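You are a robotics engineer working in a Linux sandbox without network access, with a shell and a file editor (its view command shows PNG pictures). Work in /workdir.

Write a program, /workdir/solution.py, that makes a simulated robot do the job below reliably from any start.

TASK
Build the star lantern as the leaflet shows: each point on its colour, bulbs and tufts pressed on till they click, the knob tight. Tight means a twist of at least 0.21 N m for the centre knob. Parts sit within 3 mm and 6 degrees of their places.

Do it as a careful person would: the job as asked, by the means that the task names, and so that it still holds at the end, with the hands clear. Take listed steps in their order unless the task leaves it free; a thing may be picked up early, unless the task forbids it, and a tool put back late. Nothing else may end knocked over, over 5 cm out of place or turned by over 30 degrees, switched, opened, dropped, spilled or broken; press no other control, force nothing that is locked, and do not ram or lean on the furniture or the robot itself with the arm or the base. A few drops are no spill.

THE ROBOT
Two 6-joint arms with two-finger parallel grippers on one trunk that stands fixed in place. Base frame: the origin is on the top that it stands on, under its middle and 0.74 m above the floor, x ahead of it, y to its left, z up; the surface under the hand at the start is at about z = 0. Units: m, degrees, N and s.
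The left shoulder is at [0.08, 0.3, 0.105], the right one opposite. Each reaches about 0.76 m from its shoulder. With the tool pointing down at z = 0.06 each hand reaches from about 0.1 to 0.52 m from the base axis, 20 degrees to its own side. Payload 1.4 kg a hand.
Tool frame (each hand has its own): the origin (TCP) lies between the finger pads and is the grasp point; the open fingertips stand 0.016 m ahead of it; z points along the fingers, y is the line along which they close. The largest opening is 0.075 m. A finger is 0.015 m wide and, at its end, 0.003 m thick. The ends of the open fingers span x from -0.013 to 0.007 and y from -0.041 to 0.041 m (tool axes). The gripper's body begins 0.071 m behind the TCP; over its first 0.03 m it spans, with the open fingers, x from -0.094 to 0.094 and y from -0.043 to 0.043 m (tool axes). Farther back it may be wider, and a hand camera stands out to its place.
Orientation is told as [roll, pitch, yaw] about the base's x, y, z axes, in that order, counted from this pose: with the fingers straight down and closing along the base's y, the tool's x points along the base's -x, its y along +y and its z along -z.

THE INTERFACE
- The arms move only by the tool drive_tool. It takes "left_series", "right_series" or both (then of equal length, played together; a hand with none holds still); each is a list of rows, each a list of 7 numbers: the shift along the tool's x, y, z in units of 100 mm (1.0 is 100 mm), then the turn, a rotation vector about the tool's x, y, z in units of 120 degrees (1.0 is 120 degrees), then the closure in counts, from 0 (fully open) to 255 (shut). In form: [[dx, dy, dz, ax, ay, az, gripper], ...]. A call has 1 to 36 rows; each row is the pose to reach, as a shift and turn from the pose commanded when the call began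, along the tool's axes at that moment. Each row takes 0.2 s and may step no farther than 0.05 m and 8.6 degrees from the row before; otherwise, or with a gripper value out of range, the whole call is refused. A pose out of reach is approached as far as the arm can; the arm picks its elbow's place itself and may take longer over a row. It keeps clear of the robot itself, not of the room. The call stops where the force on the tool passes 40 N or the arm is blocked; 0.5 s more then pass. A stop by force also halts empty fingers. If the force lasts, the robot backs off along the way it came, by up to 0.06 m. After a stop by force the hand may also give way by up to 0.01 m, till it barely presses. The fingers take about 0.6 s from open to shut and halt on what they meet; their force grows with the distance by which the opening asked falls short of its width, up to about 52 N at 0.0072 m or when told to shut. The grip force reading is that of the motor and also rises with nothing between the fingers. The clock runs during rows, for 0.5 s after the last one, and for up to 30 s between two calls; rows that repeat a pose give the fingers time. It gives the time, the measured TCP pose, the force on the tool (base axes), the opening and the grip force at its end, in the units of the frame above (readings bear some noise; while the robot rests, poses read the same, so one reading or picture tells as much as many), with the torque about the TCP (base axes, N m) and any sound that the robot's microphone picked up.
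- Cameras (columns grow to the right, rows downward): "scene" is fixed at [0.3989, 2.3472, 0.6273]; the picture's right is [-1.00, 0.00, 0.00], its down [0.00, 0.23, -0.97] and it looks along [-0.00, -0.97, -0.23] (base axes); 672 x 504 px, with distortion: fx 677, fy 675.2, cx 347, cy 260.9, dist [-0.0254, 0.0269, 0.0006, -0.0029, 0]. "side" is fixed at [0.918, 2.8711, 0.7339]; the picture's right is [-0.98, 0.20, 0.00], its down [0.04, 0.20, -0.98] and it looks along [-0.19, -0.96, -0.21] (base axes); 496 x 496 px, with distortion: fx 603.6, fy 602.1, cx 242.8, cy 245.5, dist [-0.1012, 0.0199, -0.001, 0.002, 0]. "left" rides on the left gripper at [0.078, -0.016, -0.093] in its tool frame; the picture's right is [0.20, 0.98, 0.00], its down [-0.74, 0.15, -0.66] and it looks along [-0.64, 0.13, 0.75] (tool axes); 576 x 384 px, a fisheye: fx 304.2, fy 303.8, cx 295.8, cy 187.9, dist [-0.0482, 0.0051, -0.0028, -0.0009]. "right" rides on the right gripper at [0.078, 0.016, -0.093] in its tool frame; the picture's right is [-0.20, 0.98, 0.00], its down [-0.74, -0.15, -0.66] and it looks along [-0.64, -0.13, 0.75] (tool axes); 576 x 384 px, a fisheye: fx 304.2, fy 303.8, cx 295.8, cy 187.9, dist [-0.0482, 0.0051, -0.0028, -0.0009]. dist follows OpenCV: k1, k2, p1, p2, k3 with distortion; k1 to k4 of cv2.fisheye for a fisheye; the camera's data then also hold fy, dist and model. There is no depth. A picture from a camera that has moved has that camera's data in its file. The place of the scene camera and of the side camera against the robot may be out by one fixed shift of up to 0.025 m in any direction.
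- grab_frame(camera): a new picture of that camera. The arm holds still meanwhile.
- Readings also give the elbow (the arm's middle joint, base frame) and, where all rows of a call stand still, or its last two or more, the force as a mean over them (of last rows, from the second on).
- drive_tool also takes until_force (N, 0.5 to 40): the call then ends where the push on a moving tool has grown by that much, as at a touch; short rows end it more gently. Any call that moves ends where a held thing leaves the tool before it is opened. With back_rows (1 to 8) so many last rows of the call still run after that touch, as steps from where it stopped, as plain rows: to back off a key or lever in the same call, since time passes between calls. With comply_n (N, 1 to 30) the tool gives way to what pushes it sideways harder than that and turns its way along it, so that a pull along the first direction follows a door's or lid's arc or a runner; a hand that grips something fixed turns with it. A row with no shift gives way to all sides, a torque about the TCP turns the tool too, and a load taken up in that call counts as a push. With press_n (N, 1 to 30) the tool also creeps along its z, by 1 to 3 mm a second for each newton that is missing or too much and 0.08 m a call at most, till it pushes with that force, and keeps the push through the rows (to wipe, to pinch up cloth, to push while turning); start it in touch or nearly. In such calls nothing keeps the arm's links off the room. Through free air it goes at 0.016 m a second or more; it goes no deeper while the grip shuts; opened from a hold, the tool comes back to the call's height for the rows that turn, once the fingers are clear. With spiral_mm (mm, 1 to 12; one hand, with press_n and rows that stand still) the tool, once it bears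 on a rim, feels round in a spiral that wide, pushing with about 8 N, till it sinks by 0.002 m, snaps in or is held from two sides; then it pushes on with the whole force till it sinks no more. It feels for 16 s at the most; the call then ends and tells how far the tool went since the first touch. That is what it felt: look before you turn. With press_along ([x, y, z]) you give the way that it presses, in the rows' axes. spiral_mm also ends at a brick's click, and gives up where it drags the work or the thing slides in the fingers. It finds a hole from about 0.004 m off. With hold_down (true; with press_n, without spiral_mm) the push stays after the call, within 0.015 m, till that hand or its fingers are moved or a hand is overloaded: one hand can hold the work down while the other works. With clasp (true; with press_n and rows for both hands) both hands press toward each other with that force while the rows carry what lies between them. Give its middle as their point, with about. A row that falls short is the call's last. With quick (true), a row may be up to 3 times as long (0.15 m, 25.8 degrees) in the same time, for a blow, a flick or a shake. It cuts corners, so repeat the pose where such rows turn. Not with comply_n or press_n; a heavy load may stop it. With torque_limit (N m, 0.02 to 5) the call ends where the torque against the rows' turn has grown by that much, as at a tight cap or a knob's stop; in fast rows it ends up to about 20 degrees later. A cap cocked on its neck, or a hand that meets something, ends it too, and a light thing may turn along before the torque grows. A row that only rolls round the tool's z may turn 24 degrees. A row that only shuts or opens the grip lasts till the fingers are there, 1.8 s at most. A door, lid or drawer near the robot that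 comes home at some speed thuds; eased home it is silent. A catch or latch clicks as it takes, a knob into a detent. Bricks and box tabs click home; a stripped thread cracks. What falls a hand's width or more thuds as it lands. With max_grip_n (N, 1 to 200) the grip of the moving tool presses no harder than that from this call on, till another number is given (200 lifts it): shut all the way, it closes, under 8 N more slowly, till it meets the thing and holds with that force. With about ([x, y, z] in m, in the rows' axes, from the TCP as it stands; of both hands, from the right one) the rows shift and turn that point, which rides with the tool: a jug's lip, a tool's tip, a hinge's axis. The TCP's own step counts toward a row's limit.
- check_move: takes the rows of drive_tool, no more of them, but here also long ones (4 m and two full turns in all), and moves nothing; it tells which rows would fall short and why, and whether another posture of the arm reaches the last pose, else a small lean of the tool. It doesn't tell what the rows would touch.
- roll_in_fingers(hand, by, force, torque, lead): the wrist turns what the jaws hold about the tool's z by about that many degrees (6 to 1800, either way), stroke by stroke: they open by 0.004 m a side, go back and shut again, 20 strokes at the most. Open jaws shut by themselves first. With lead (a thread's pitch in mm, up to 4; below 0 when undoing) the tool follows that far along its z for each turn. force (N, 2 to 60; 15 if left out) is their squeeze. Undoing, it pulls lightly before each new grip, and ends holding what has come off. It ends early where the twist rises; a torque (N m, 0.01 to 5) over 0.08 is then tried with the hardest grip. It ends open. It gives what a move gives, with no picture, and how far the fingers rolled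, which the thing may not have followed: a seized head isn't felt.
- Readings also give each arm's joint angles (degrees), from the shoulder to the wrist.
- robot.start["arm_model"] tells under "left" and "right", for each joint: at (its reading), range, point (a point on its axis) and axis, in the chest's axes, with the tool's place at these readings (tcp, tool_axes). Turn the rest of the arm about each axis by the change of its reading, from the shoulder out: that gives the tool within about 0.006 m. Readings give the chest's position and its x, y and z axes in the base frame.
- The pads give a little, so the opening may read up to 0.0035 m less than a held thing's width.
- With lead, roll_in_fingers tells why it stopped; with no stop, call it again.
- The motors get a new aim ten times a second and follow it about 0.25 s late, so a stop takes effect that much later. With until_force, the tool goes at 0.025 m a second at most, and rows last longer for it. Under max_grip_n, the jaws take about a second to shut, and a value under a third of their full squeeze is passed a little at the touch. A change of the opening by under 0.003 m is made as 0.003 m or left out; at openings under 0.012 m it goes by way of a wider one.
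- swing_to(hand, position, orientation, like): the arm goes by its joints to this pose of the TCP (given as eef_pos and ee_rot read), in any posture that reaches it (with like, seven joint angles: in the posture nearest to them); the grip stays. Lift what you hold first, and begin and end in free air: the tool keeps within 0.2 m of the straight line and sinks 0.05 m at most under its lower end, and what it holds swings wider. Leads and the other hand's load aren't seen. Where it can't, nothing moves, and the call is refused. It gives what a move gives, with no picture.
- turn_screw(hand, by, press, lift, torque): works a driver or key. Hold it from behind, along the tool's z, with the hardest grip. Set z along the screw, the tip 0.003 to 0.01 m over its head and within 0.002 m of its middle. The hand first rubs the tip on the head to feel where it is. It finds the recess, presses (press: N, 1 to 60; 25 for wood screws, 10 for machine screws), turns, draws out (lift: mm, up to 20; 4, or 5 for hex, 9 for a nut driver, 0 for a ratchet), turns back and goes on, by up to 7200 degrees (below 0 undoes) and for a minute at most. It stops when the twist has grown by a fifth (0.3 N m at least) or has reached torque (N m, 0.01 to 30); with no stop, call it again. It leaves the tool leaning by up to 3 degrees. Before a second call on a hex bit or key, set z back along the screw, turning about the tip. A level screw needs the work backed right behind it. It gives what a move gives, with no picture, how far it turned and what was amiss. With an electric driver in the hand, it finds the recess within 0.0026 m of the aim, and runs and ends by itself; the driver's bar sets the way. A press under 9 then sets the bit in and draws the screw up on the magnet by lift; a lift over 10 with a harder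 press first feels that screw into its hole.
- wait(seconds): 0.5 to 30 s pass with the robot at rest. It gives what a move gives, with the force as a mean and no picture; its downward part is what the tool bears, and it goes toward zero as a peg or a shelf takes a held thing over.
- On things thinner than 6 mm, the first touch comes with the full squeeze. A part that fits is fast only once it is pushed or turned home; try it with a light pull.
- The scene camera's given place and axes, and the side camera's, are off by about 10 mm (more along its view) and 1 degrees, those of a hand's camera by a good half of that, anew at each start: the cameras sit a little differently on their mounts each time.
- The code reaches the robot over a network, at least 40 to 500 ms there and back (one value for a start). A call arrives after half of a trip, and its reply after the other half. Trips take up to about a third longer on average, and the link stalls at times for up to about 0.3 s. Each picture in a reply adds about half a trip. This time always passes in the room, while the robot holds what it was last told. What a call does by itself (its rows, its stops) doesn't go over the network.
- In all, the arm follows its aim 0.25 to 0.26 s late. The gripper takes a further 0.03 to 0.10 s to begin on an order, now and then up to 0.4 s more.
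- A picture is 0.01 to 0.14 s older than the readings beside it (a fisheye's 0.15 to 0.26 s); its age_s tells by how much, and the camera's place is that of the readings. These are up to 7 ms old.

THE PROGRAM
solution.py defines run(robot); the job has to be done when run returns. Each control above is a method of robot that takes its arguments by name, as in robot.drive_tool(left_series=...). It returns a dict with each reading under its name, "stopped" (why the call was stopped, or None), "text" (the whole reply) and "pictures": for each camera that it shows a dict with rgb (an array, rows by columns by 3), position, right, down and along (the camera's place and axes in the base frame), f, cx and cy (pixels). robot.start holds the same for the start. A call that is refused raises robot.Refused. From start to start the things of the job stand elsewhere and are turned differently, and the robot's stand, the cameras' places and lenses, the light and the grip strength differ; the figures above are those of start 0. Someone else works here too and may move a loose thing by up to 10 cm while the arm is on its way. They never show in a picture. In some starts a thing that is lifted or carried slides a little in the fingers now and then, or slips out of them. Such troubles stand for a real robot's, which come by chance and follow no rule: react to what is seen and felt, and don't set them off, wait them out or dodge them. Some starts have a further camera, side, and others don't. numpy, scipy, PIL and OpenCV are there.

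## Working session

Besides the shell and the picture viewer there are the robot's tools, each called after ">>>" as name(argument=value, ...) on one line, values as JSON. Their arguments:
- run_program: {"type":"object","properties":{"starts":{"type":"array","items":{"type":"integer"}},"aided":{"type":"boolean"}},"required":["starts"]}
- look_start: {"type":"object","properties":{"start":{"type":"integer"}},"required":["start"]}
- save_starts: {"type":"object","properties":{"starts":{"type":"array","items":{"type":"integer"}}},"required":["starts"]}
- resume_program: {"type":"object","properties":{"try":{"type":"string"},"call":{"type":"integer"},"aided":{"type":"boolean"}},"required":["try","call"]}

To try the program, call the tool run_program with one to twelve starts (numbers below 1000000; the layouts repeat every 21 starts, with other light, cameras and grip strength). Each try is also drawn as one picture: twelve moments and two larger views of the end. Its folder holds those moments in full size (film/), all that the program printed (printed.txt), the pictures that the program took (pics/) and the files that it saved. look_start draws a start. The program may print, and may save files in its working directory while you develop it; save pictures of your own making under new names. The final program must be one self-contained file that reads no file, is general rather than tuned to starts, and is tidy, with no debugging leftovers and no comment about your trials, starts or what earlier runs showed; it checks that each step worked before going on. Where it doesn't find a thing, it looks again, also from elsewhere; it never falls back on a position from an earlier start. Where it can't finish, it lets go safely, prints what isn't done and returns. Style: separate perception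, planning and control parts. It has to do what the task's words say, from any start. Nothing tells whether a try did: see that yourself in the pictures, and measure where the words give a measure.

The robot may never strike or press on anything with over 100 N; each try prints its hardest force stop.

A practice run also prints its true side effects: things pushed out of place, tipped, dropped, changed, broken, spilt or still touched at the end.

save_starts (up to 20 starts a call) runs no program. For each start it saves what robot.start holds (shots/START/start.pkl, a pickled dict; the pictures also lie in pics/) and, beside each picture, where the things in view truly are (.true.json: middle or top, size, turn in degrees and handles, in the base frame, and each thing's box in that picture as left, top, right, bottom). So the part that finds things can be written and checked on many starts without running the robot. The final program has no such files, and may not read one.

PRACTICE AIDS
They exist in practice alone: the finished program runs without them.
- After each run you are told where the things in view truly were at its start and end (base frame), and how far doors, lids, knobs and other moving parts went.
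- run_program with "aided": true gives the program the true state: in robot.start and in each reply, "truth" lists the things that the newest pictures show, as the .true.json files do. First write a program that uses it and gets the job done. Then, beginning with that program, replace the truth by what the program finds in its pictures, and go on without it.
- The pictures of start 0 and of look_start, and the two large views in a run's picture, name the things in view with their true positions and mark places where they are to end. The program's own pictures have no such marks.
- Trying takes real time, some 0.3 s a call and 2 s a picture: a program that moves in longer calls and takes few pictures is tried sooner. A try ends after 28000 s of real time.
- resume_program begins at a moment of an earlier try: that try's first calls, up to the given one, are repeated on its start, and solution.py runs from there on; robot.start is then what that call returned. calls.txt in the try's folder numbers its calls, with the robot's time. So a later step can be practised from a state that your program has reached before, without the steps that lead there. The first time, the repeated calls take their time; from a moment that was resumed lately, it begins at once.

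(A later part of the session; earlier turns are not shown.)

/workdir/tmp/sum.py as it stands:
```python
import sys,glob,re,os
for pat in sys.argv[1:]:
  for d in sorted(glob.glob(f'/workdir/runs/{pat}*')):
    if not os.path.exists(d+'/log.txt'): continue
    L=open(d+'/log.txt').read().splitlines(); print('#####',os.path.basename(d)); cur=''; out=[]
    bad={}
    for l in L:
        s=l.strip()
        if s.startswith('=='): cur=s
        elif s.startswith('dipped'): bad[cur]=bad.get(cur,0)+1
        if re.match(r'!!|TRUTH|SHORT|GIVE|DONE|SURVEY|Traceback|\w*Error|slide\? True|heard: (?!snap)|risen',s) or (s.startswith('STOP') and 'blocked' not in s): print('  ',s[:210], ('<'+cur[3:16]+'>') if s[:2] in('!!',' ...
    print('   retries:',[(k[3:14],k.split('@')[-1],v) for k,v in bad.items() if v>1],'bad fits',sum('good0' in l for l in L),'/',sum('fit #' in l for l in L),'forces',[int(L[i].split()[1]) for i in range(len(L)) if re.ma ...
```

>>> run_program(starts=[252,253,255,256,258,259,260,262,263,268,269,271])

```text
start 252: the program ran to its end; ended at 1539 s after 918 calls; force stops 0; side effects: none; picture: runs/053_start252/film.png
truly, at the start (base frame, m): star frame middle [0.471, 0.162, 0.039], turned -129.0 degrees; red star point middle [0.639, 0.358, 0.032], turned 45.0 degrees; yellow star point middle [0.35, -0.033, 0.032], turned -42.0 degrees; green star point middle [0.718, 0.282, 0.032], turned 49.0 degrees; blue star point middle [0.531, 0.47, 0.032], turned 47.0 degrees; white star point middle [0.303, -0.145, 0.032], turned -48.0 degrees; centre rosette middle [0.194, -0.241, 0.009], turned -152.0 degrees; lantern bulb middle [0.236, 0.254, 0.022], turned -132.0 degrees; lantern bulb middle [0.208, 0.222, 0.022],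 turned -132.0 degrees; lantern bulb middle [0.18, 0.191, 0.022], turned -132.0 degrees; lantern bulb middle [0.152, 0.16, 0.022], turned -132.0 degrees; lantern bulb middle [0.125, 0.128, 0.022], turned -132.0 degrees; tinsel tuft middle [0.264, 0.083, 0.014], turned -130.0 degrees; tinsel tuft middle [0.208, 0.046, 0.014], turned -111.0 degrees; tinsel tuft middle [0.239, -0.028, 0.014], turned -138.0 degrees; tinsel tuft middle [0.182, -0.13, 0.014], turned -134.0 degrees
truly, at the end (base frame, m): star frame middle [0.447, 0.17, 0.039], turned -130.0 degrees; red star point middle [0.507, 0.119, 0.038], turned -40.0 degrees; yellow star point middle [0.41, 0.095, 0.038], turned -113.0 degrees; green star point middle [0.357, 0.18, 0.038], turned 175.0 degrees; blue star point middle [0.422, 0.256, 0.038], turned 103.0 degrees; white star point middle [0.513, 0.218, 0.038], turned 32.0 degrees; centre rosette middle [0.442, 0.174, 0.062], turned -85.0 degrees; lantern bulb middle [0.417, 0.113, 0.03], turned -155.0 degrees; tinsel tuft middle [0.493, 0.299, 0.025], turned -91.0 degrees; tinsel tuft middle [0.339, 0.262, 0.025], turned -62.0 degrees; tinsel tuft middle [0.576, 0.164, 0.025], turned -111.0 degrees; tinsel tuft middle [0.473, 0.043, 0.025], turned -91.0 degrees; tinsel tuft middle [0.327, 0.104, 0.025], turned -103.0 degrees; centre knob middle [0.442, 0.174, 0.081], turned -64.0 degrees; bulb block middle [0.182, 0.19, 0.008], turned -132.0 degrees

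start 253: the program ran to its end; ended at 2931 s after 1355 calls; force stops 0; side effects: none; picture: runs/053_start253/film.png
truly, at the start (base frame, m): star frame middle [0.51, -0.065, 0.039], turned -179.0 degrees; red star point middle [0.786, -0.045, 0.032], turned 0.0 degrees; yellow star point middle [0.284, -0.149, 0.032], turned -86.0 degrees; green star point middle [0.765, -0.179, 0.032], turned 1.0 degrees; blue star point middle [0.741, 0.077, 0.032], turned 0.0 degrees; white star point middle [0.179, -0.225, 0.032], turned -96.0 degrees; centre rosette middle [0.066, -0.129, 0.009], turned 170.0 degrees; lantern bulb middle [0.313, 0.097, 0.022], turned 158.0 degrees; lantern bulb middle [0.274, 0.113, 0.022], turned 158.0 degrees; lantern bulb middle [0.236, 0.129, 0.022], turned 158.0 degrees; lantern bulb middle [0.197, 0.145, 0.022], turned 158.0 degrees; lantern bulb middle [0.158, 0.161, 0.022], turned 158.0 degrees; tinsel tuft middle [0.298, 0.024, 0.014], turned -151.0 degrees; tinsel tuft middle [0.234, 0.016, 0.014], turned -176.0 degrees; tinsel tuft middle [0.153, 0.041, 0.014], turned 168.0 degrees; tinsel tuft middle [0.154, -0.052, 0.014], turned 166.0 degrees
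truly, at the end (base frame, m): star frame middle [0.454, -0.08, 0.039], turned 179.0 degrees; red star point middle [0.452, -0.158, 0.038], turned -91.0 degrees; yellow star point middle [0.374, -0.097, 0.038], turned -164.0 degrees; green star point middle [0.407, -0.003, 0.038], turned 125.0 degrees; blue star point middle [0.506, -0.006, 0.038], turned 53.0 degrees; white star point middle [0.534, -0.101, 0.038], turned -19.0 degrees; centre rosette middle [0.454, -0.073, 0.062], turned 152.0 degrees; lantern bulb middle [0.391, -0.092, 0.03], turned 158.0 degrees; lantern bulb middle [0.495, -0.021, 0.03], turned 121.0 degrees; lantern bulb middle [0.417, -0.019, 0.03], turned 133.0 degrees; lantern bulb middle [0.453, -0.139, 0.03], turned 95.0 degrees; lantern bulb middle [0.517, -0.095, 0.03], turned 78.0 degrees; tinsel tuft middle [0.531, -0.185, 0.025], turned 169.0 degrees; tinsel tuft middle [0.404, 0.14, 0.014], turned -147.0 degrees; tinsel tuft middle [0.327, -0.028, 0.025], turned 134.0 degrees; tinsel tuft middle [0.372, -0.18, 0.025], turned 98.0 degrees

start 255: the program ran to its end; ended at 1774 s after 910 calls; force stops 0; side effects: none; picture: runs/053_start255/film.png
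truly, at the start (base frame, m): star frame middle [0.477, 0.171, 0.039], turned -131.0 degrees; red star point middle [0.636, 0.372, 0.032], turned 54.0 degrees; yellow star point middle [0.356, -0.035, 0.032], turned -34.0 degrees; green star point middle [0.773, 0.258, 0.032], turned 47.0 degrees; blue star point middle [0.562, 0.464, 0.032], turned 54.0 degrees; white star point middle [0.279, -0.119, 0.032], turned -42.0 degrees; centre rosette middle [0.2, -0.263, 0.009], turned -104.0 degrees; lantern bulb middle [0.225, 0.082, 0.022], turned -143.0 degrees; lantern bulb middle [0.192, 0.057, 0.022], turned -143.0 degrees; lantern bulb middle [0.158, 0.032, 0.022], turned -143.0 degrees; lantern bulb middle [0.124, 0.007, 0.022], turned -143.0 degrees; lantern bulb middle [0.091, -0.018, 0.022], turned -143.0 degrees; tinsel tuft middle [0.27, 0.244, 0.014], turned -122.0 degrees; tinsel tuft middle [0.265, 0.052, 0.014], turned -143.0 degrees; tinsel tuft middle [0.146, 0.112, 0.014], turned -120.0 degrees; tinsel tuft middle [0.184, -0.035, 0.014], turned -122.0 degrees
truly, at the end (base frame, m): star frame middle [0.476, 0.171, 0.039], turned -131.0 degrees; red star point middle [0.535, 0.119, 0.038], turned -42.0 degrees; yellow star point middle [0.438, 0.098, 0.038], turned -114.0 degrees; green star point middle [0.387, 0.183, 0.038], turned 174.0 degrees; blue star point middle [0.453, 0.258, 0.038], turned 103.0 degrees; white star point middle [0.544, 0.218, 0.038], turned 31.0 degrees; centre rosette middle [0.471, 0.175, 0.062], turned 20.0 degrees; tinsel tuft middle [0.37, 0.265, 0.025], turned -119.0 degrees; tinsel tuft middle [0.606, 0.163, 0.025], turned -135.0 degrees; tinsel tuft middle [0.355, 0.107, 0.025], turned -119.0 degrees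; tinsel tuft middle [0.501, 0.044, 0.025], turned -65.0 degrees; tinsel tuft middle [0.525, 0.299, 0.025], turned -20.0 degrees; centre knob middle [0.472, 0.175, 0.081], turned -178.0 degrees; bulb block middle [0.157, 0.031, 0.008], turned -143.0 degrees

start 256: the program ran to its end; ended at 1888 s after 1001 calls; force stops 0; side effects: none; picture: runs/053_start256/film.png
truly, at the start (base frame, m): star frame middle [0.489, 0.174, 0.039], turned -137.0 degrees; red star point middle [0.648, 0.372, 0.032], turned 53.0 degrees; yellow star point middle [0.339, -0.039, 0.032], turned -41.0 degrees; green star point middle [0.755, 0.302, 0.032], turned 54.0 degrees; blue star point middle [0.421, 0.486, 0.032], turned 47.0 degrees; white star point middle [0.294, -0.148, 0.032], turned -43.0 degrees; centre rosette middle [0.185, -0.205, 0.009], turned -138.0 degrees; lantern bulb middle [0.176, 0.214, 0.022], turned -142.0 degrees; lantern bulb middle [0.143, 0.188, 0.022], turned -142.0 degrees; lantern bulb middle [0.109, 0.162, 0.022], turned -142.0 degrees; lantern bulb middle [0.076, 0.136, 0.022], turned -142.0 degrees; lantern bulb middle [0.043, 0.11, 0.022], turned -142.0 degrees; tinsel tuft middle [0.303, 0.095, 0.014], turned -104.0 degrees; tinsel tuft middle [0.192, 0.057, 0.014], turned -141.0 degrees; tinsel tuft middle [0.243, 0.02, 0.014], turned -109.0 degrees; tinsel tuft middle [0.121, 0.057, 0.014], turned -144.0 degrees
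truly, at the end (base frame, m): star frame middle [0.435, 0.233, 0.039], turned -133.0 degrees; red star point middle [0.493, 0.179, 0.038], turned -43.0 degrees; yellow star point middle [0.395, 0.161, 0.038], turned -115.0 degrees; green star point middle [0.346, 0.247, 0.038], turned 173.0 degrees; blue star point middle [0.414, 0.32, 0.038], turned 101.0 degrees; white star point middle [0.503, 0.278, 0.038], turned 29.0 degrees; centre rosette middle [0.429, 0.237, 0.062], turned -76.0 degrees; lantern bulb middle [0.364, 0.245, 0.03], turned -150.0 degrees; lantern bulb middle [0.417, 0.302, 0.03], turned -128.0 degrees; lantern bulb middle [0.402, 0.177, 0.03], turned 163.0 degrees; lantern bulb middle [0.487, 0.269, 0.03], turned 9.0 degrees; lantern bulb middle [0.478, 0.192, 0.03], turned -125.0 degrees; tinsel tuft middle [0.564, 0.221, 0.025], turned -51.0 degrees; tinsel tuft middle [0.331, 0.329, 0.025], turned -59.0 degrees; tinsel tuft middle [0.456, 0.105, 0.025], turned -84.0 degrees; tinsel tuft middle [0.487, 0.36, 0.025], turned -66.0 degrees

start 258: the program ran to its end; ended at 1591 s after 915 calls; force stops 0; side effects: none; picture: runs/053_start258/film.png
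truly, at the start (base frame, m): star frame middle [0.472, 0.172, 0.039], turned -131.0 degrees; red star point middle [0.666, 0.378, 0.032], turned 45.0 degrees; yellow star point middle [0.417, -0.093, 0.032], turned -50.0 degrees; green star point middle [0.75, 0.296, 0.032], turned 25.0 degrees; blue star point middle [0.43, 0.474, 0.032], turned 20.0 degrees; white star point middle [0.247, -0.11, 0.032], turned -45.0 degrees; centre rosette middle [0.194, -0.224, 0.009], turned -128.0 degrees; lantern bulb middle [0.232, 0.107, 0.022], turned -159.0 degrees; lantern bulb middle [0.193, 0.092, 0.022], turned -159.0 degrees; lantern bulb middle [0.153, 0.077, 0.022], turned -159.0 degrees; lantern bulb middle [0.114, 0.062, 0.022], turned -159.0 degrees; lantern bulb middle [0.075, 0.048, 0.022], turned -159.0 degrees; tinsel tuft middle [0.328, 0.013, 0.014], turned -121.0 degrees; tinsel tuft middle [0.302, -0.044, 0.014], turned -124.0 degrees; tinsel tuft middle [0.257, 0.019, 0.014], turned -120.0 degrees; tinsel tuft middle [0.197, -0.012, 0.014], turned -139.0 degrees
truly, at the end (base frame, m): star frame middle [0.451, 0.178, 0.039], turned -131.0 degrees; red star point middle [0.51, 0.127, 0.038], turned -41.0 degrees; yellow star point middle [0.413, 0.104, 0.038], turned -113.0 degrees; green star point middle [0.362, 0.19, 0.038], turned 175.0 degrees; blue star point middle [0.427, 0.265, 0.038], turned 103.0 degrees; white star point middle [0.519, 0.226, 0.038], turned 31.0 degrees; centre rosette middle [0.446, 0.183, 0.062], turned -64.0 degrees; lantern bulb middle [0.503, 0.217, 0.03], turned -129.0 degrees; lantern bulb middle [0.38, 0.188, 0.03], turned -165.0 degrees; lantern bulb middle [0.431, 0.247, 0.03], turned -103.0 degrees;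 lantern bulb middle [0.42, 0.122, 0.03], turned -152.0 degrees; lantern bulb middle [0.496, 0.139, 0.03], turned -36.0 degrees; tinsel tuft middle [0.581, 0.171, 0.025], turned -112.0 degrees; tinsel tuft middle [0.476, 0.051, 0.025], turned -81.0 degrees; tinsel tuft middle [0.499, 0.307, 0.025], turned -53.0 degrees; tinsel tuft middle [0.33, 0.113, 0.025], turned -94.0 degrees

start 259: the program ran to its end; ended at 2184 s after 1027 calls; force stops 0; side effects: none; picture: runs/053_start259/film.png
truly, at the start (base frame, m): star frame middle [0.466, 0.185, 0.039], turned -132.0 degrees; red star point middle [0.636, 0.367, 0.032], turned 49.0 degrees; yellow star point middle [0.379, -0.041, 0.032], turned -50.0 degrees; green star point middle [0.734, 0.285, 0.032], turned 50.0 degrees; blue star point middle [0.578, 0.484, 0.032], turned 56.0 degrees; white star point middle [0.304, -0.154, 0.032], turned -42.0 degrees; centre rosette middle [0.185, -0.232, 0.009], turned -120.0 degrees; lantern bulb middle [0.182, 0.159, 0.022], turned -109.0 degrees; tinsel tuft middle [0.284, 0.055, 0.014], turned -141.0 degrees; tinsel tuft middle [0.24, -0.044, 0.014], turned -126.0 degrees; tinsel tuft middle [0.235, 0.024, 0.014], turned -127.0 degrees; tinsel tuft middle [0.195, -0.084, 0.014], turned -135.0 degrees; tinsel tuft middle [0.131, -0.153, 0.014], turned -173.0 degrees; centre knob middle [0.021, -0.108, 0.011], turned -168.0 degrees; bulb block middle [0.154, 0.079, 0.008], turned -109.0 degrees; lantern leaflet middle [0.657, -0.05, 0.133], turned -131.0 degrees
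truly, at the end (base frame, m): star frame middle [0.466, 0.185, 0.039], turned -132.0 degrees; red star point middle [0.525, 0.132, 0.038], turned -42.0 degrees; yellow star point middle [0.428, 0.111, 0.038], turned -114.0 degrees; green star point middle [0.377, 0.197, 0.038], turned 174.0 degrees; blue star point middle [0.444, 0.271, 0.038], turned 102.0 degrees; white star point middle [0.534, 0.231, 0.038], turned 31.0 degrees; centre rosette middle [0.461, 0.189, 0.062], turned -56.0 degrees; tinsel tuft middle [0.361, 0.279, 0.025], turned -34.0 degrees; tinsel tuft middle [0.596, 0.176, 0.025], turned -39.0 degrees; tinsel tuft middle [0.345, 0.121, 0.025], turned -97.0 degrees; tinsel tuft middle [0.516, 0.313, 0.025], turned -54.0 degrees; tinsel tuft middle [0.491, 0.057, 0.025], turned -101.0 degrees; centre knob middle [0.462, 0.189, 0.081], turned 75.0 degrees; bulb block middle [0.154, 0.079, 0.008], turned -109.0 degrees

start 260: the program ran to its end; ended at 1668 s after 912 calls; force stops 0; side effects: none; picture: runs/053_start260/film.png
truly, at the start (base frame, m): star frame middle [0.442, 0.188, 0.039], turned -129.0 degrees; red star point middle [0.619, 0.359, 0.032], turned 48.0 degrees; yellow star point middle [0.375, -0.062, 0.032], turned -48.0 degrees; green star point middle [0.735, 0.283, 0.032], turned 38.0 degrees; blue star point middle [0.561, 0.456, 0.032], turned 49.0 degrees; white star point middle [0.349, -0.181, 0.032], turned -50.0 degrees; centre rosette middle [0.171, -0.242, 0.009], turned -115.0 degrees; lantern bulb middle [0.214, 0.123, 0.022], turned -135.0 degrees; lantern bulb middle [0.184, 0.093, 0.022], turned -135.0 degrees; lantern bulb middle [0.155, 0.063, 0.022], turned -135.0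 degrees; lantern bulb middle [0.125, 0.034, 0.022], turned -135.0 degrees; lantern bulb middle [0.095, 0.004, 0.022], turned -135.0 degrees; tinsel tuft middle [0.27, 0.077, 0.014], turned -106.0 degrees; tinsel tuft middle [0.283, -0.01, 0.014], turned -127.0 degrees; tinsel tuft middle [0.222, -0.035, 0.014], turned -114.0 degrees; tinsel tuft middle [0.269, -0.084, 0.014], turned -169.0 degrees
truly, at the end (base frame, m): star frame middle [0.446, 0.187, 0.039], turned -129.0 degrees; red star point middle [0.506, 0.138, 0.038], turned -39.0 degrees; yellow star point middle [0.41, 0.113, 0.038], turned -111.0 degrees; green star point middle [0.357, 0.196, 0.038], turned 177.0 degrees; blue star point middle [0.419, 0.274, 0.038], turned 105.0 degrees; white star point middle [0.511, 0.237, 0.038], turned 33.0 degrees; centre rosette middle [0.441, 0.191, 0.062], turned -49.0 degrees; lantern bulb middle [0.496, 0.227, 0.03], turned -116.0 degrees; lantern bulb middle [0.424, 0.255, 0.03], turned -45.0 degrees; lantern bulb middle [0.492, 0.15, 0.03], turned -69.0 degrees; lantern bulb middle [0.417, 0.13, 0.03], turned -66.0 degrees; lantern bulb middle [0.375, 0.195, 0.03], turned -170.0 degrees; tinsel tuft middle [0.336, 0.276, 0.025], turned -40.0 degrees; tinsel tuft middle [0.476, 0.061, 0.025], turned -97.0 degrees; tinsel tuft middle [0.49, 0.317, 0.025], turned -45.0 degrees; tinsel tuft middle [0.576, 0.184, 0.025], turned -141.0 degrees

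start 262: the program ran to its end; ended at 1778 s after 805 calls; force stops 0; side effects: none; picture: runs/053_start262/film.png
truly, at the start (base frame, m): star frame middle [0.292, 0.361, 0.039], turned -85.0 degrees; red star point middle [0.295, 0.608, 0.032], turned 95.0 degrees; yellow star point middle [0.389, 0.116, 0.032], turned -10.0 degrees; green star point middle [0.436, 0.617, 0.032], turned 87.0 degrees; blue star point middle [0.188, 0.663, 0.032], turned 97.0 degrees; white star point middle [0.424, -0.004, 0.032], turned -3.0 degrees; centre rosette middle [0.404, -0.122, 0.009], turned -119.0 degrees; tinsel tuft middle [0.23, 0.142, 0.014], turned -64.0 degrees; tinsel tuft middle [0.289, 0.152, 0.014], turned -87.0 degrees; tinsel tuft middle [0.221, 0.083, 0.014], turned -97.0 degrees; tinsel tuft middle [0.238, 0.013, 0.014], turned -100.0 degrees; tinsel tuft middle [0.254, -0.089, 0.014], turned -63.0 degrees; centre knob middle [0.184, 0.017, 0.011], turned -92.0 degrees; lantern leaflet middle [0.603, 0.411, 0.133], turned -92.0 degrees; bulb block middle [0.104, 0.053, 0.008], turned -75.0 degrees
truly, at the end (base frame, m): star frame middle [0.315, 0.427, 0.039], turned -83.0 degrees; red star point middle [0.393, 0.437, 0.038], turned 6.0 degrees; yellow star point middle [0.344, 0.35, 0.038], turned -65.0 degrees; green star point middle [0.246, 0.37, 0.038], turned -138.0 degrees; blue star point middle [0.235, 0.469, 0.038], turned 150.0 degrees; white star point middle [0.326, 0.51, 0.038], turned 79.0 degrees; centre rosette middle [0.308, 0.426, 0.062], turned -36.0 degrees; tinsel tuft middle [0.408, 0.518, 0.025], turned -21.0 degrees; tinsel tuft middle [0.174, 0.411, 0.025], turned 41.0 degrees; tinsel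 tuft middle [0.252, 0.549, 0.025], turned 17.0 degrees; tinsel tuft middle [0.282, 0.294, 0.025], turned -20.0 degrees; tinsel tuft middle [0.426, 0.361, 0.025], turned -2.0 degrees; centre knob middle [0.308, 0.427, 0.081], turned -154.0 degrees; lantern leaflet middle [0.603, 0.411, 0.133], turned -92.0 degrees; bulb block middle [0.104, 0.054, 0.008], turned -75.0 degrees

start 263: the program ran to its end; ended at 1528 s after 845 calls; force stops 0; side effects: none; picture: runs/053_start263/film.png
truly, at the start (base frame, m): star frame middle [0.482, 0.143, 0.039], turned -137.0 degrees; red star point middle [0.658, 0.405, 0.032], turned 41.0 degrees; yellow star point middle [0.391, -0.08, 0.032], turned -46.0 degrees; green star point middle [0.741, 0.308, 0.032], turned 26.0 degrees; blue star point middle [0.39, 0.41, 0.032], turned 63.0 degrees; white star point middle [0.285, -0.145, 0.032], turned -42.0 degrees; centre rosette middle [0.178, -0.211, 0.009], turned -137.0 degrees; lantern bulb middle [0.139, 0.213, 0.022], turned -102.0 degrees; tinsel tuft middle [0.312, 0.042, 0.014], turned -137.0 degrees; tinsel tuft middle [0.239, 0.014, 0.014], turned -151.0 degrees; tinsel tuft middle [0.295, -0.039, 0.014], turned -148.0 degrees; tinsel tuft middle [0.175, -0.04, 0.014], turned -165.0 degrees; tinsel tuft middle [0.138, -0.113, 0.014], turned -146.0 degrees; centre knob middle [0.107, -0.035, 0.011], turned -133.0 degrees; bulb block middle [0.122, 0.13, 0.008], turned -102.0 degrees; lantern leaflet middle [0.681, -0.045, 0.133], turned -135.0 degrees
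truly, at the end (base frame, m): star frame middle [0.461, 0.159, 0.039], turned -141.0 degrees; red star point middle [0.51, 0.097, 0.038], turned -51.0 degrees; yellow star point middle [0.411, 0.092, 0.038], turned -123.0 degrees; green star point middle [0.376, 0.186, 0.038], turned 165.0 degrees; blue star point middle [0.453, 0.248, 0.038], turned 93.0 degrees; white star point middle [0.535, 0.193, 0.038], turned 21.0 degrees; centre rosette middle [0.456, 0.164, 0.062], turned -85.0 degrees; lantern bulb middle [0.393, 0.181, 0.03], turned -131.0 degrees; tinsel tuft middle [0.587, 0.128, 0.025], turned -77.0 degrees; tinsel tuft middle [0.531, 0.277, 0.025], turned -93.0 degrees; tinsel tuft middle [0.463, 0.029, 0.025], turned -130.0 degrees; tinsel tuft middle [0.331, 0.116, 0.025], turned -128.0 degrees; tinsel tuft middle [0.372, 0.269, 0.025], turned -46.0 degrees; centre knob middle [0.457, 0.164, 0.081], turned -165.0 degrees; bulb block middle [0.122, 0.132, 0.008], turned -102.0 degrees

start 268: the program ran to its end; ended at 921 s after 364 calls; force stops 0; side effects: none; picture: runs/053_start268/film.png
truly, at the start (base frame, m): star frame middle [0.482, -0.041, 0.039], turned 179.0 degrees; red star point middle [0.789, -0.043, 0.032], turned 5.0 degrees; yellow star point middle [0.265, -0.116, 0.032], turned -98.0 degrees; green star point middle [0.761, -0.168, 0.032], turned -3.0 degrees; blue star point middle [0.757, 0.083, 0.032], turned -2.0 degrees; white star point middle [0.146, -0.122, 0.032], turned -91.0 degrees; centre rosette middle [0.038, -0.117, 0.009], turned 169.0 degrees; lantern bulb middle [0.357, 0.162, 0.022], turned 163.0 degrees; lantern bulb middle [0.317, 0.175, 0.022], turned 163.0 degrees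; lantern bulb middle [0.277, 0.187, 0.022], turned 163.0 degrees; lantern bulb middle [0.236, 0.2, 0.022], turned 163.0 degrees; tinsel tuft middle [0.286, 0.031, 0.014], turned 165.0 degrees; tinsel tuft middle [0.23, 0.052, 0.014], turned -167.0 degrees; tinsel tuft middle [0.222, 0.005, 0.014], turned 171.0 degrees; tinsel tuft middle [0.172, 0.094, 0.014], turned -155.0 degrees; tinsel tuft middle [0.103, 0.09, 0.014], turned 144.0 degrees
truly, at the end (base frame, m): star frame middle [0.466, -0.055, 0.039], turned -180.0 degrees; red star point middle [0.691, -0.129, 0.025], turned 24.0 degrees; yellow star point middle [0.386, -0.075, 0.038], turned -162.0 degrees; green star point middle [0.761, -0.168, 0.032], turned -3.0 degrees; blue star point middle [0.757, 0.083, 0.032], turned -2.0 degrees; white star point middle [0.146, -0.122, 0.032], turned -91.0 degrees; centre rosette middle [0.038, -0.117, 0.009], turned 169.0 degrees; lantern bulb middle [0.466, -0.115, 0.03], turned 132.0 degrees; lantern bulb middle [0.403, -0.069, 0.03], turned 150.0 degrees; lantern bulb middle [0.505, 0.005, 0.03], turned 142.0 degrees; lantern bulb middle [0.427, 0.004, 0.03], turned 124.0 degrees; lantern bulb middle [0.529, -0.069, 0.03], turned 100.0 degrees; tinsel tuft middle [0.286, 0.031, 0.014], turned 165.0 degrees; tinsel tuft middle [0.23, 0.052, 0.014], turned -167.0 degrees; tinsel tuft middle [0.222, 0.005, 0.014], turned 171.0 degrees; tinsel tuft middle [0.172, 0.094, 0.014], turned -155.0 degrees

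start 269: the program ran to its end; ended at 1709 s after 928 calls; force stops 0; side effects: none; picture: runs/053_start269/film.png
truly, at the start (base frame, m): star frame middle [0.453, 0.193, 0.039], turned -136.0 degrees; red star point middle [0.618, 0.364, 0.032], turned 42.0 degrees; yellow star point middle [0.392, -0.067, 0.032], turned -52.0 degrees; green star point middle [0.739, 0.31, 0.032], turned 46.0 degrees; blue star point middle [0.534, 0.46, 0.032], turned 56.0 degrees; white star point middle [0.308, -0.142, 0.032], turned -40.0 degrees; centre rosette middle [0.151, -0.208, 0.009], turned -161.0 degrees; lantern bulb middle [0.234, 0.254, 0.022], turned -134.0 degrees; lantern bulb middle [0.205, 0.224, 0.022], turned -134.0 degrees; lantern bulb middle [0.176, 0.194, 0.022], turned -134.0 degrees; lantern bulb middle [0.146, 0.164, 0.022], turned -134.0 degrees; lantern bulb middle [0.117, 0.134, 0.022], turned -134.0 degrees; tinsel tuft middle [0.272, 0.105, 0.014], turned -172.0 degrees; tinsel tuft middle [0.189, 0.074, 0.014], turned -131.0 degrees; tinsel tuft middle [0.251, 0.047, 0.014], turned -147.0 degrees; tinsel tuft middle [0.174, -0.063, 0.014], turned -113.0 degrees
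truly, at the end (base frame, m): star frame middle [0.451, 0.194, 0.039], turned -136.0 degrees; red star point middle [0.505, 0.137, 0.038], turned -46.0 degrees; yellow star point middle [0.407, 0.123, 0.038], turned -118.0 degrees; green star point middle [0.363, 0.212, 0.038], turned 170.0 degrees; blue star point middle [0.434, 0.282, 0.038], turned 98.0 degrees; white star point middle [0.521, 0.235, 0.038], turned 26.0 degrees; centre rosette middle [0.446, 0.198, 0.062], turned -71.0 degrees; tinsel tuft middle [0.466, 0.065, 0.025], turned -149.0 degrees; tinsel tuft middle [0.352, 0.295, 0.025], turned -57.0 degrees; tinsel tuft middle [0.509, 0.318, 0.025], turned -84.0 degrees; tinsel tuft middle [0.325, 0.139, 0.025], turned -72.0 degrees; tinsel tuft middle [0.579, 0.175, 0.025], turned -89.0 degrees; centre knob middle [0.446, 0.198, 0.081], turned 158.0 degrees; bulb block middle [0.176, 0.194, 0.008], turned -135.0 degrees

start 271: the program ran to its end; ended at 2078 s after 1162 calls; force stops 0; side effects: none; picture: runs/053_start271/film.png
truly, at the start (base frame, m): star frame middle [0.501, -0.072, 0.039], turned -178.0 degrees; red star point middle [0.8, -0.033, 0.032], turned 5.0 degrees; yellow star point middle [0.273, -0.143, 0.032], turned -101.0 degrees; green star point middle [0.752, -0.177, 0.032], turned 12.0 degrees; blue star point middle [0.729, 0.172, 0.032], turned 2.0 degrees; white star point middle [0.153, -0.136, 0.032], turned -98.0 degrees; centre rosette middle [-0.001, -0.12, 0.009], turned -160.0 degrees; lantern bulb middle [0.252, 0.166, 0.022], turned -158.0 degrees; tinsel tuft middle [0.422, 0.123, 0.014], turned -155.0 degrees; tinsel tuft middle [0.312, -0.017, 0.014], turned 154.0 degrees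; tinsel tuft middle [0.197, 0.045, 0.014], turned 163.0 degrees; tinsel tuft middle [0.125, 0.047, 0.014], turned -167.0 degrees; tinsel tuft middle [0.093, -0.024, 0.014], turned -168.0 degrees; lantern leaflet middle [0.51, -0.362, 0.133], turned 179.0 degrees; bulb block middle [0.175, 0.134, 0.008], turned -158.0 degrees
truly, at the end (base frame, m): star frame middle [0.473, 0.154, 0.039], turned 179.0 degrees; red star point middle [0.47, 0.076, 0.038], turned -91.0 degrees; yellow star point middle [0.393, 0.137, 0.038], turned -164.0 degrees; green star point middle [0.426, 0.23, 0.038], turned 125.0 degrees; blue star point middle [0.524, 0.227, 0.038], turned 53.0 degrees; white star point middle [0.552, 0.133, 0.038], turned -20.0 degrees; centre rosette middle [0.473, 0.16, 0.062], turned 153.0 degrees; lantern bulb middle [0.535, 0.139, 0.03], turned 168.0 degrees; tinsel tuft middle [0.477, 0.296, 0.025], turned -157.0 degrees; tinsel tuft middle [0.603, 0.199, 0.025], turned 169.0 degrees; tinsel tuft middle [0.55, 0.05, 0.025], turned -162.0 degrees; tinsel tuft middle [0.346, 0.206, 0.025], turned -112.0 degrees; tinsel tuft middle [0.391, 0.053, 0.025], turned 79.0 degrees; centre knob middle [0.473, 0.161, 0.081], turned -59.0 degrees; bulb block middle [0.175, 0.133, 0.008], turned -158.0 degrees; lantern leaflet middle [0.51, -0.362, 0.133], turned 179.0 degrees
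```

```bash
cd /workdir; python tmp/sum.py 053 | grep -v "SHORT\|knocked away \[\]\|risen\|SURVEY" | cut -c1-200; grep -h SURVEY runs/053*/log.txt | cut -c1-36 | tr '\n' ';'
```

```text
##### 053_start252
   DONE 
   retries: [('tuft left c', '813', 2)] bad fits 11 / 734 forces [27, 27, 27, 16, 27, 16, 10, 16, 16, 16] ['checkpoint 917 left 0 cpu 189']
##### 053_start253
   slide? True [-0.03  0.88  4.21  2.95 -1.95 -2.07] <tuft right co>
   GIVE UP the tuft fails again and again ['tuft'] 
   retries: [('rosette rig', '505', 2), ('tuft left c', '957', 2)] bad fits 42 / 1312 forces [22, 27, 32, 22, 27, 16, 16, 16, 16] ['checkpoint 1007 left 1 cpu 209']
##### 053_start255
   DONE 
   retries: [('tuft left c', '807', 4)] bad fits 16 / 645 forces [22, 22, 22, 22, 22, 16, 16, 16, 16, 10] ['checkpoint 909 left 0 cpu 190']
##### 053_start256
   !! frame moved in survey @8 <>
   STOP stopped in row 9 (left hand): the held thing left the tool; the commanded pose is now the measured one <red point lef>
   !! TROUBLE stopped in row 9 (left hand): the held thing left the tool; the commanded pose is now the measured one @330 <red point lef>
   STOP stopped in row 6 (left hand): the held thing left the tool; the commanded pose is now the measured one <red point lef>
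   !! TROUBLE stopped in row 6 (left hand): the held thing left the tool; the commanded pose is now the measured one @361 <red point lef>
   STOP stopped in row 6 (left hand): the held thing left the tool; the commanded pose is now the measured one <blue point le>
   !! TROUBLE stopped in row 6 (left hand): the held thing left the tool; the commanded pose is now the measured one @457 <blue point le>
   DONE 
   retries: [('tuft left c', '834', 2), ('tuft left c', '908', 2)] bad fits 15 / 747 forces [27, 27, 27, 22, 22, 16, 16, 10, 16, 16] ['checkpoint 1000 left 0 cpu 307']
##### 053_start258
   DONE 
   retries: [('yellow poin', '240', 2)] bad fits 10 / 677 forces [27, 22, 27, 22, 32, 16, 16, 10, 16, 16] ['checkpoint 914 left 0 cpu 186']
##### 053_start259
   !! TROUBLE the fingers did not close on the bulb @226 <bulb left cos>
   slide? True [-0.52 -0.65  4.7   1.07 -0.84  5.56] <tuft left cos>
   DONE 
   retries: [('tuft left c', '902', 8)] bad fits 34 / 708 forces [22, 22, 27, 22, 27, 16, 10, 16, 16, 10] ['checkpoint 1026 left 0 cpu 302']
##### 053_start260
   STOP stopped in row 7 (left hand): the held thing left the tool; the commanded pose is now the measured one <red point lef>
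   !! TROUBLE stopped in row 7 (left hand): the held thing left the tool; the commanded pose is now the measured one @258 <red point lef>
   DONE 
   retries: [] bad fits 6 / 603 forces [22, 22, 22, 22, 22, 16, 16, 16, 16] ['checkpoint 911 left 0 cpu 230']
##### 053_start262
   DONE 
   retries: [] bad fits 5 / 623 forces [22, 22, 27, 22, 32, 10, 16, 16, 16, 10] ['checkpoint 804 left 0 cpu 175']
##### 053_start263
   DONE 
   retries: [] bad fits 7 / 600 forces [27, 22, 27, 27, 16, 16, 16, 10, 16, 10] ['checkpoint 844 left 0 cpu 183']
##### 053_start268
   STOP stopped in row 11 (right hand): the held thing left the tool; the commanded pose is now the measured one <red point rig>
   !! TROUBLE stopped in row 11 (right hand): the held thing left the tool; the commanded pose is now the measured one @301 <red point rig>
   !! TROUBLE the red point is out of reach @320 <red point rig>
   !! TROUBLE the red point is out of reach @323 <red point rig>
   !! TROUBLE the red point is out of reach @325 <red point rig>
   !! TROUBLE the red point is out of reach @327 <red point rig>
   !! TROUBLE the red point is out of reach @329 <red point rig>
   !! TROUBLE the red point is out of reach @331 <red point rig>
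   !! TROUBLE the red point is out of reach @333 <red point rig>
   !! TROUBLE the red point is out of reach @335 <red point rig>
   !! TROUBLE the red point is out of reach @337 <red point rig>
   !! TROUBLE the red point is out of reach @339 <red point rig>
   !! TROUBLE the red point is out of reach @341 <red point rig>
   !! TROUBLE the red point is out of reach @343 <red point rig>
   !! TROUBLE the red point is out of reach @345 <red point rig>
   !! TROUBLE the red point is out of reach @347 <red point rig>
   !! TROUBLE the red point is out of reach @349 <red point rig>
   !! TROUBLE the red point is out of reach @351 <red point rig>
   !! TROUBLE the red point is out of reach @353 <red point rig>
   !! TROUBLE the red point is out of reach @355 <red point rig>
   !! TROUBLE the red point is out of reach @357 <red point rig>
   !! TROUBLE the red point is out of reach @359 <red point rig>
   !! TROUBLE the red point is out of reach @361 <red point rig>
   GIVE UP the red point fails again and again ['red point', 'white point', 'blue point', 'green point', 'rosette', 'knob', 'tightening', 'tuft', 'tuft', 'tuft', 'tuft', 'tuft'] 
   retries: [] bad fits 1 / 158 forces [27, 27, 27, 16, 27] ['checkpoint 259 left 12 cpu 85']
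##### 053_start269
   slide? True [ 0.14  0.06 -1.14  6.98  0.66 -0.02] <knob left cos>
   DONE 
   retries: [('tuft left c', '798', 2), ('tuft left c', '888', 2)] bad fits 2 / 699 forces [22, 16, 27, 16, 22, 16, 16, 16, 10, 10] ['checkpoint 927 left 0 cpu 161']
##### 053_start271
   !! TROUBLE the red point is not where it was @270 <draw left [ 0>
   slide? True [-0.44  1.4   4.53 -2.   -0.39  0.63] <tuft left cos>
   DONE 
   retries: [('rosette rig', '548', 2), ('tuft left c', '1032', 2)] bad fits 23 / 951 forces [27, 27, 27, 22, 22, 10, 16, 16, 10, 16] ['checkpoint 1161 left 0 cpu 283']
SURVEY leaflet [0.2 0. ] -3, red  1,;SURVEY leaflet [0.2  0.01] 1, red  1;SURVEY leaflet [ 0.2  -0.04] -7, red;SURVEY leaflet [ 0.28 -0.02] -6, red;SURVEY leaflet [0.2  0.03] -3, red  ;SURVEY leaflet [ 0.21 -0.05] 2, red ;SURVEY leaflet [ 0.24 -0.02] -8, red;SURVEY leaflet [0.23 0.03] -7, red  ;SURVEY leaflet [0.19 0.01] 4, red  2;SURVEY leaflet [0.21 0.06] 1, red  1;SURVEY leaflet [0.22 0.07] -3, red  ;SURVEY leaflet [0.2 0. ] -2, red  2,;
```

```bash
cd /workdir && ls runs | tail -15 && grep -a "^ *\(==\|!!\|set down\)" runs/053_start253/log.txt | tail -60 && ls runs/053_start253/*.pkl
```

```text
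052_start247
052_start250
052_start261
053_start252
053_start253
053_start255
053_start256
053_start258
053_start259
053_start260
053_start262
053_start263
053_start268
053_start269
053_start271
  == bulb right cost 1.60 pitch 15 [0.32 0.09]  @46
  == bulb right cost 1.80 pitch 20 [0.24 0.13]  @87
  == bulb right cost 1.90 pitch 20 [0.2  0.14]  @114
  == bulb right cost 2.10 pitch 30 [0.16 0.16]  @158
  == bulb right cost 2.30 pitch 30 [0.28 0.11]  @194
  == yellow point right cost 0.50 pitch 15 [ 0.28 -0.13]  @226
  == slide right [ 0.51 -0.06] [-37.5 -12.5   0. ] @256
  == slide right [ 0.49 -0.07] [-25.  -12.5   0. ] @276
  == draw right [ 0.77 -0.05] [-90. -60.   0.] @296
  == red point right cost 7.90 pitch 50 [ 0.68 -0.11] [0.4  0.14] @305
  set down [-2.04 -1.21  0.4  -0.72  0.77  0.06] 
  == red point right cost 1.80 pitch 35 [0.4  0.14]  @325
  == white point right cost 3.30 pitch 30 [ 0.18 -0.21]  @353
  == blue point left cost 10.10 pitch 65 [0.72 0.07] [ 0.27 -0.17] @396
  set down [-0.13  2.71 -1.11  0.79  0.18  0.15] 
  == blue point right cost 2.00 pitch 30 [ 0.27 -0.17]  @419
  == green point right cost 8.80 pitch 60 [ 0.74 -0.18] [ 0.27 -0.08] @455
  set down [ 0.82 -0.28  0.57 -0.49  0.87 -0.04] 
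  == green point right cost 0.70 pitch 20 [ 0.27 -0.08]  @477
  == rosette right cost 1.40 pitch 15 [ 0.06 -0.13]  @505
  == knob right cost 1.80 pitch 20 [0.09 0.15]  @581
  == tighten right [ 25.  90. 135.] @625
  == tuft right cost 0.80 pitch 15 [ 0.15 -0.05]  @850
  == tuft right cost 0.80 pitch 10 [0.15 0.04]  @880
  == tuft right cost 0.90 pitch 20 [0.3  0.02]  @908
  == slide right [ 0.47 -0.08] [-37.5   0.    0. ] @933
  == tuft left cost 3.50 pitch 35 [0.04 0.07]  @957
  == tuft left cost 4.40 pitch 40 [0.23 0.01]  @1007
  set down [-2.03  1.29  1.07  1.3  -0.28 -0.25] 
  !! knocked away [] @1038
  == tuft left cost 5.90 pitch 40 [ 0.27 -0.08]  @1047
  set down [-2.02  0.26  0.93  0.76 -0.12 -0.31] 
  !! knocked away [] @1078
  == tuft left cost 7.40 pitch 40 [ 0.27 -0.09]  @1087
  set down [-1.38  0.88  1.18  1.11 -0.2  -0.  ] 
  !! knocked away [] @1120
  == tuft left cost 7.60 pitch 15 [ 0.27 -0.08] [0.4  0.14] @1130
  set down [ 0.48 -1.29  1.74  0.31  0.57 -0.25] 
  == tuft left cost 7.60 pitch 10 [0.4  0.14] [0.4  0.14] @1153
  set down [ 0.25 -2.77  0.97  0.27  0.86 -0.45] 
  == tuft left cost 7.60 pitch 10 [0.4  0.14] [0.4  0.14] @1176
  set down [ 0.82 -2.74  0.46  0.55  0.29 -0.41] 
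  == tuft left cost 7.60 pitch 10 [0.41 0.14] [0.4  0.14] @1200
  set down [ 0.21 -2.14  0.5   0.37  0.39 -0.48] 
  == tuft left cost 7.60 pitch 10 [0.4  0.14] [0.4  0.14] @1225
  set down [ 0.98 -2.53  0.35  0.64  0.43 -0.63] 
  == tuft left cost 7.60 pitch 10 [0.41 0.14] [0.4  0.14] @1249
  set down [ 1.04 -2.96  1.53  0.34  0.14 -0.63] 
  == tuft left cost 7.60 pitch 10 [0.4  0.14] [0.4  0.14] @1273
  set down [ 2.08 -2.63  0.56  0.65  0.3  -0.55] 
  == tuft left cost 7.60 pitch 10 [0.41 0.14] [0.4  0.14] @1300
  set down [ 0.14 -2.61  0.72  0.32  0.29 -0.5 ] 
  == tuft left cost 7.50 pitch 10 [0.4  0.14] [0.4  0.14] @1331
  set down [ 1.96 -2.85  0.94  0.4   0.12 -0.58] 
runs/053_start253/case_0074_bulb.pkl
runs/053_start253/case_0173_bulb.pkl
runs/053_start253/case_0181_bulb.pkl
runs/053_start253/case_0183_bulb.pkl
runs/053_start253/case_0209_bulb.pkl
runs/053_start253/case_0461_greenpoint.pkl
runs/053_start253/case_0463_greenpoint.pkl
runs/053_start253/case_0465_greenpoint.pkl
runs/053_start253/case_0468_greenpoint.pkl
runs/053_start253/case_0470_frame.pkl
runs/053_start253/case_0470_greenpoint.pkl
runs/053_start253/case_0496_frame.pkl
runs/053_start253/case_0498_frame.pkl
runs/053_start253/case_0507_redpoint.pkl
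runs/053_start253/case_0509_redpoint.pkl
runs/053_start253/case_0511_redpoint.pkl
runs/053_start253/case_0513_redpoint.pkl
runs/053_start253/case_0854_bluepoint.pkl
runs/053_start253/case_0908_greenpoint.pkl
runs/053_start253/case_0919_frame.pkl
runs/053_start253/case_0923_frame.pkl
runs/053_start253/case_0986_redpoint.pkl
runs/053_start253/case_1046_frame.pkl
runs/053_start253/case_1049_frame.pkl
runs/053_start253/case_1053_greenpoint.pkl
runs/053_start253/case_1055_greenpoint.pkl
runs/053_start253/case_1063_frame.pkl
runs/053_start253/case_1076_frame.pkl
runs/053_start253/case_1080_frame.pkl
runs/053_start253/case_1097_greenpoint.pkl
runs/053_start253/case_1103_frame.pkl
runs/053_start253/case_1118_bluepoint.pkl
runs/053_start253/case_1118_frame.pkl
runs/053_start253/case_1118_yellowpoint.pkl
runs/053_start253/case_1126_frame.pkl
runs/053_start253/case_1164_redpoint.pkl
runs/053_start253/case_1188_redpoint.pkl
runs/053_start253/case_1213_redpoint.pkl
runs/053_start253/case_1237_redpoint.pkl
runs/053_start253/case_1261_redpoint.pkl
runs/053_start253/case_1288_redpoint.pkl
runs/053_start253/case_1319_redpoint.pkl
runs/053_start253/ck1007.pkl
runs/053_start253/ck114.pkl
runs/053_start253/ck158.pkl
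runs/053_start253/ck194.pkl
runs/053_start253/ck226.pkl
runs/053_start253/ck256.pkl
runs/053_start253/ck353.pkl
runs/053_start253/ck395.pkl
runs/053_start253/ck45.pkl
runs/053_start253/ck455.pkl
runs/053_start253/ck505.pkl
runs/053_start253/ck581.pkl
runs/053_start253/ck625.pkl
runs/053_start253/ck850.pkl
runs/053_start253/ck87.pkl
runs/053_start253/ck880.pkl
runs/053_start253/ck908.pkl
runs/053_start253/ck933.pkl
runs/053_start253/insp_1046.pkl
runs/053_start253/insp_1086.pkl
runs/053_start253/insp_1129.pkl
runs/053_start253/moves.pkl
```

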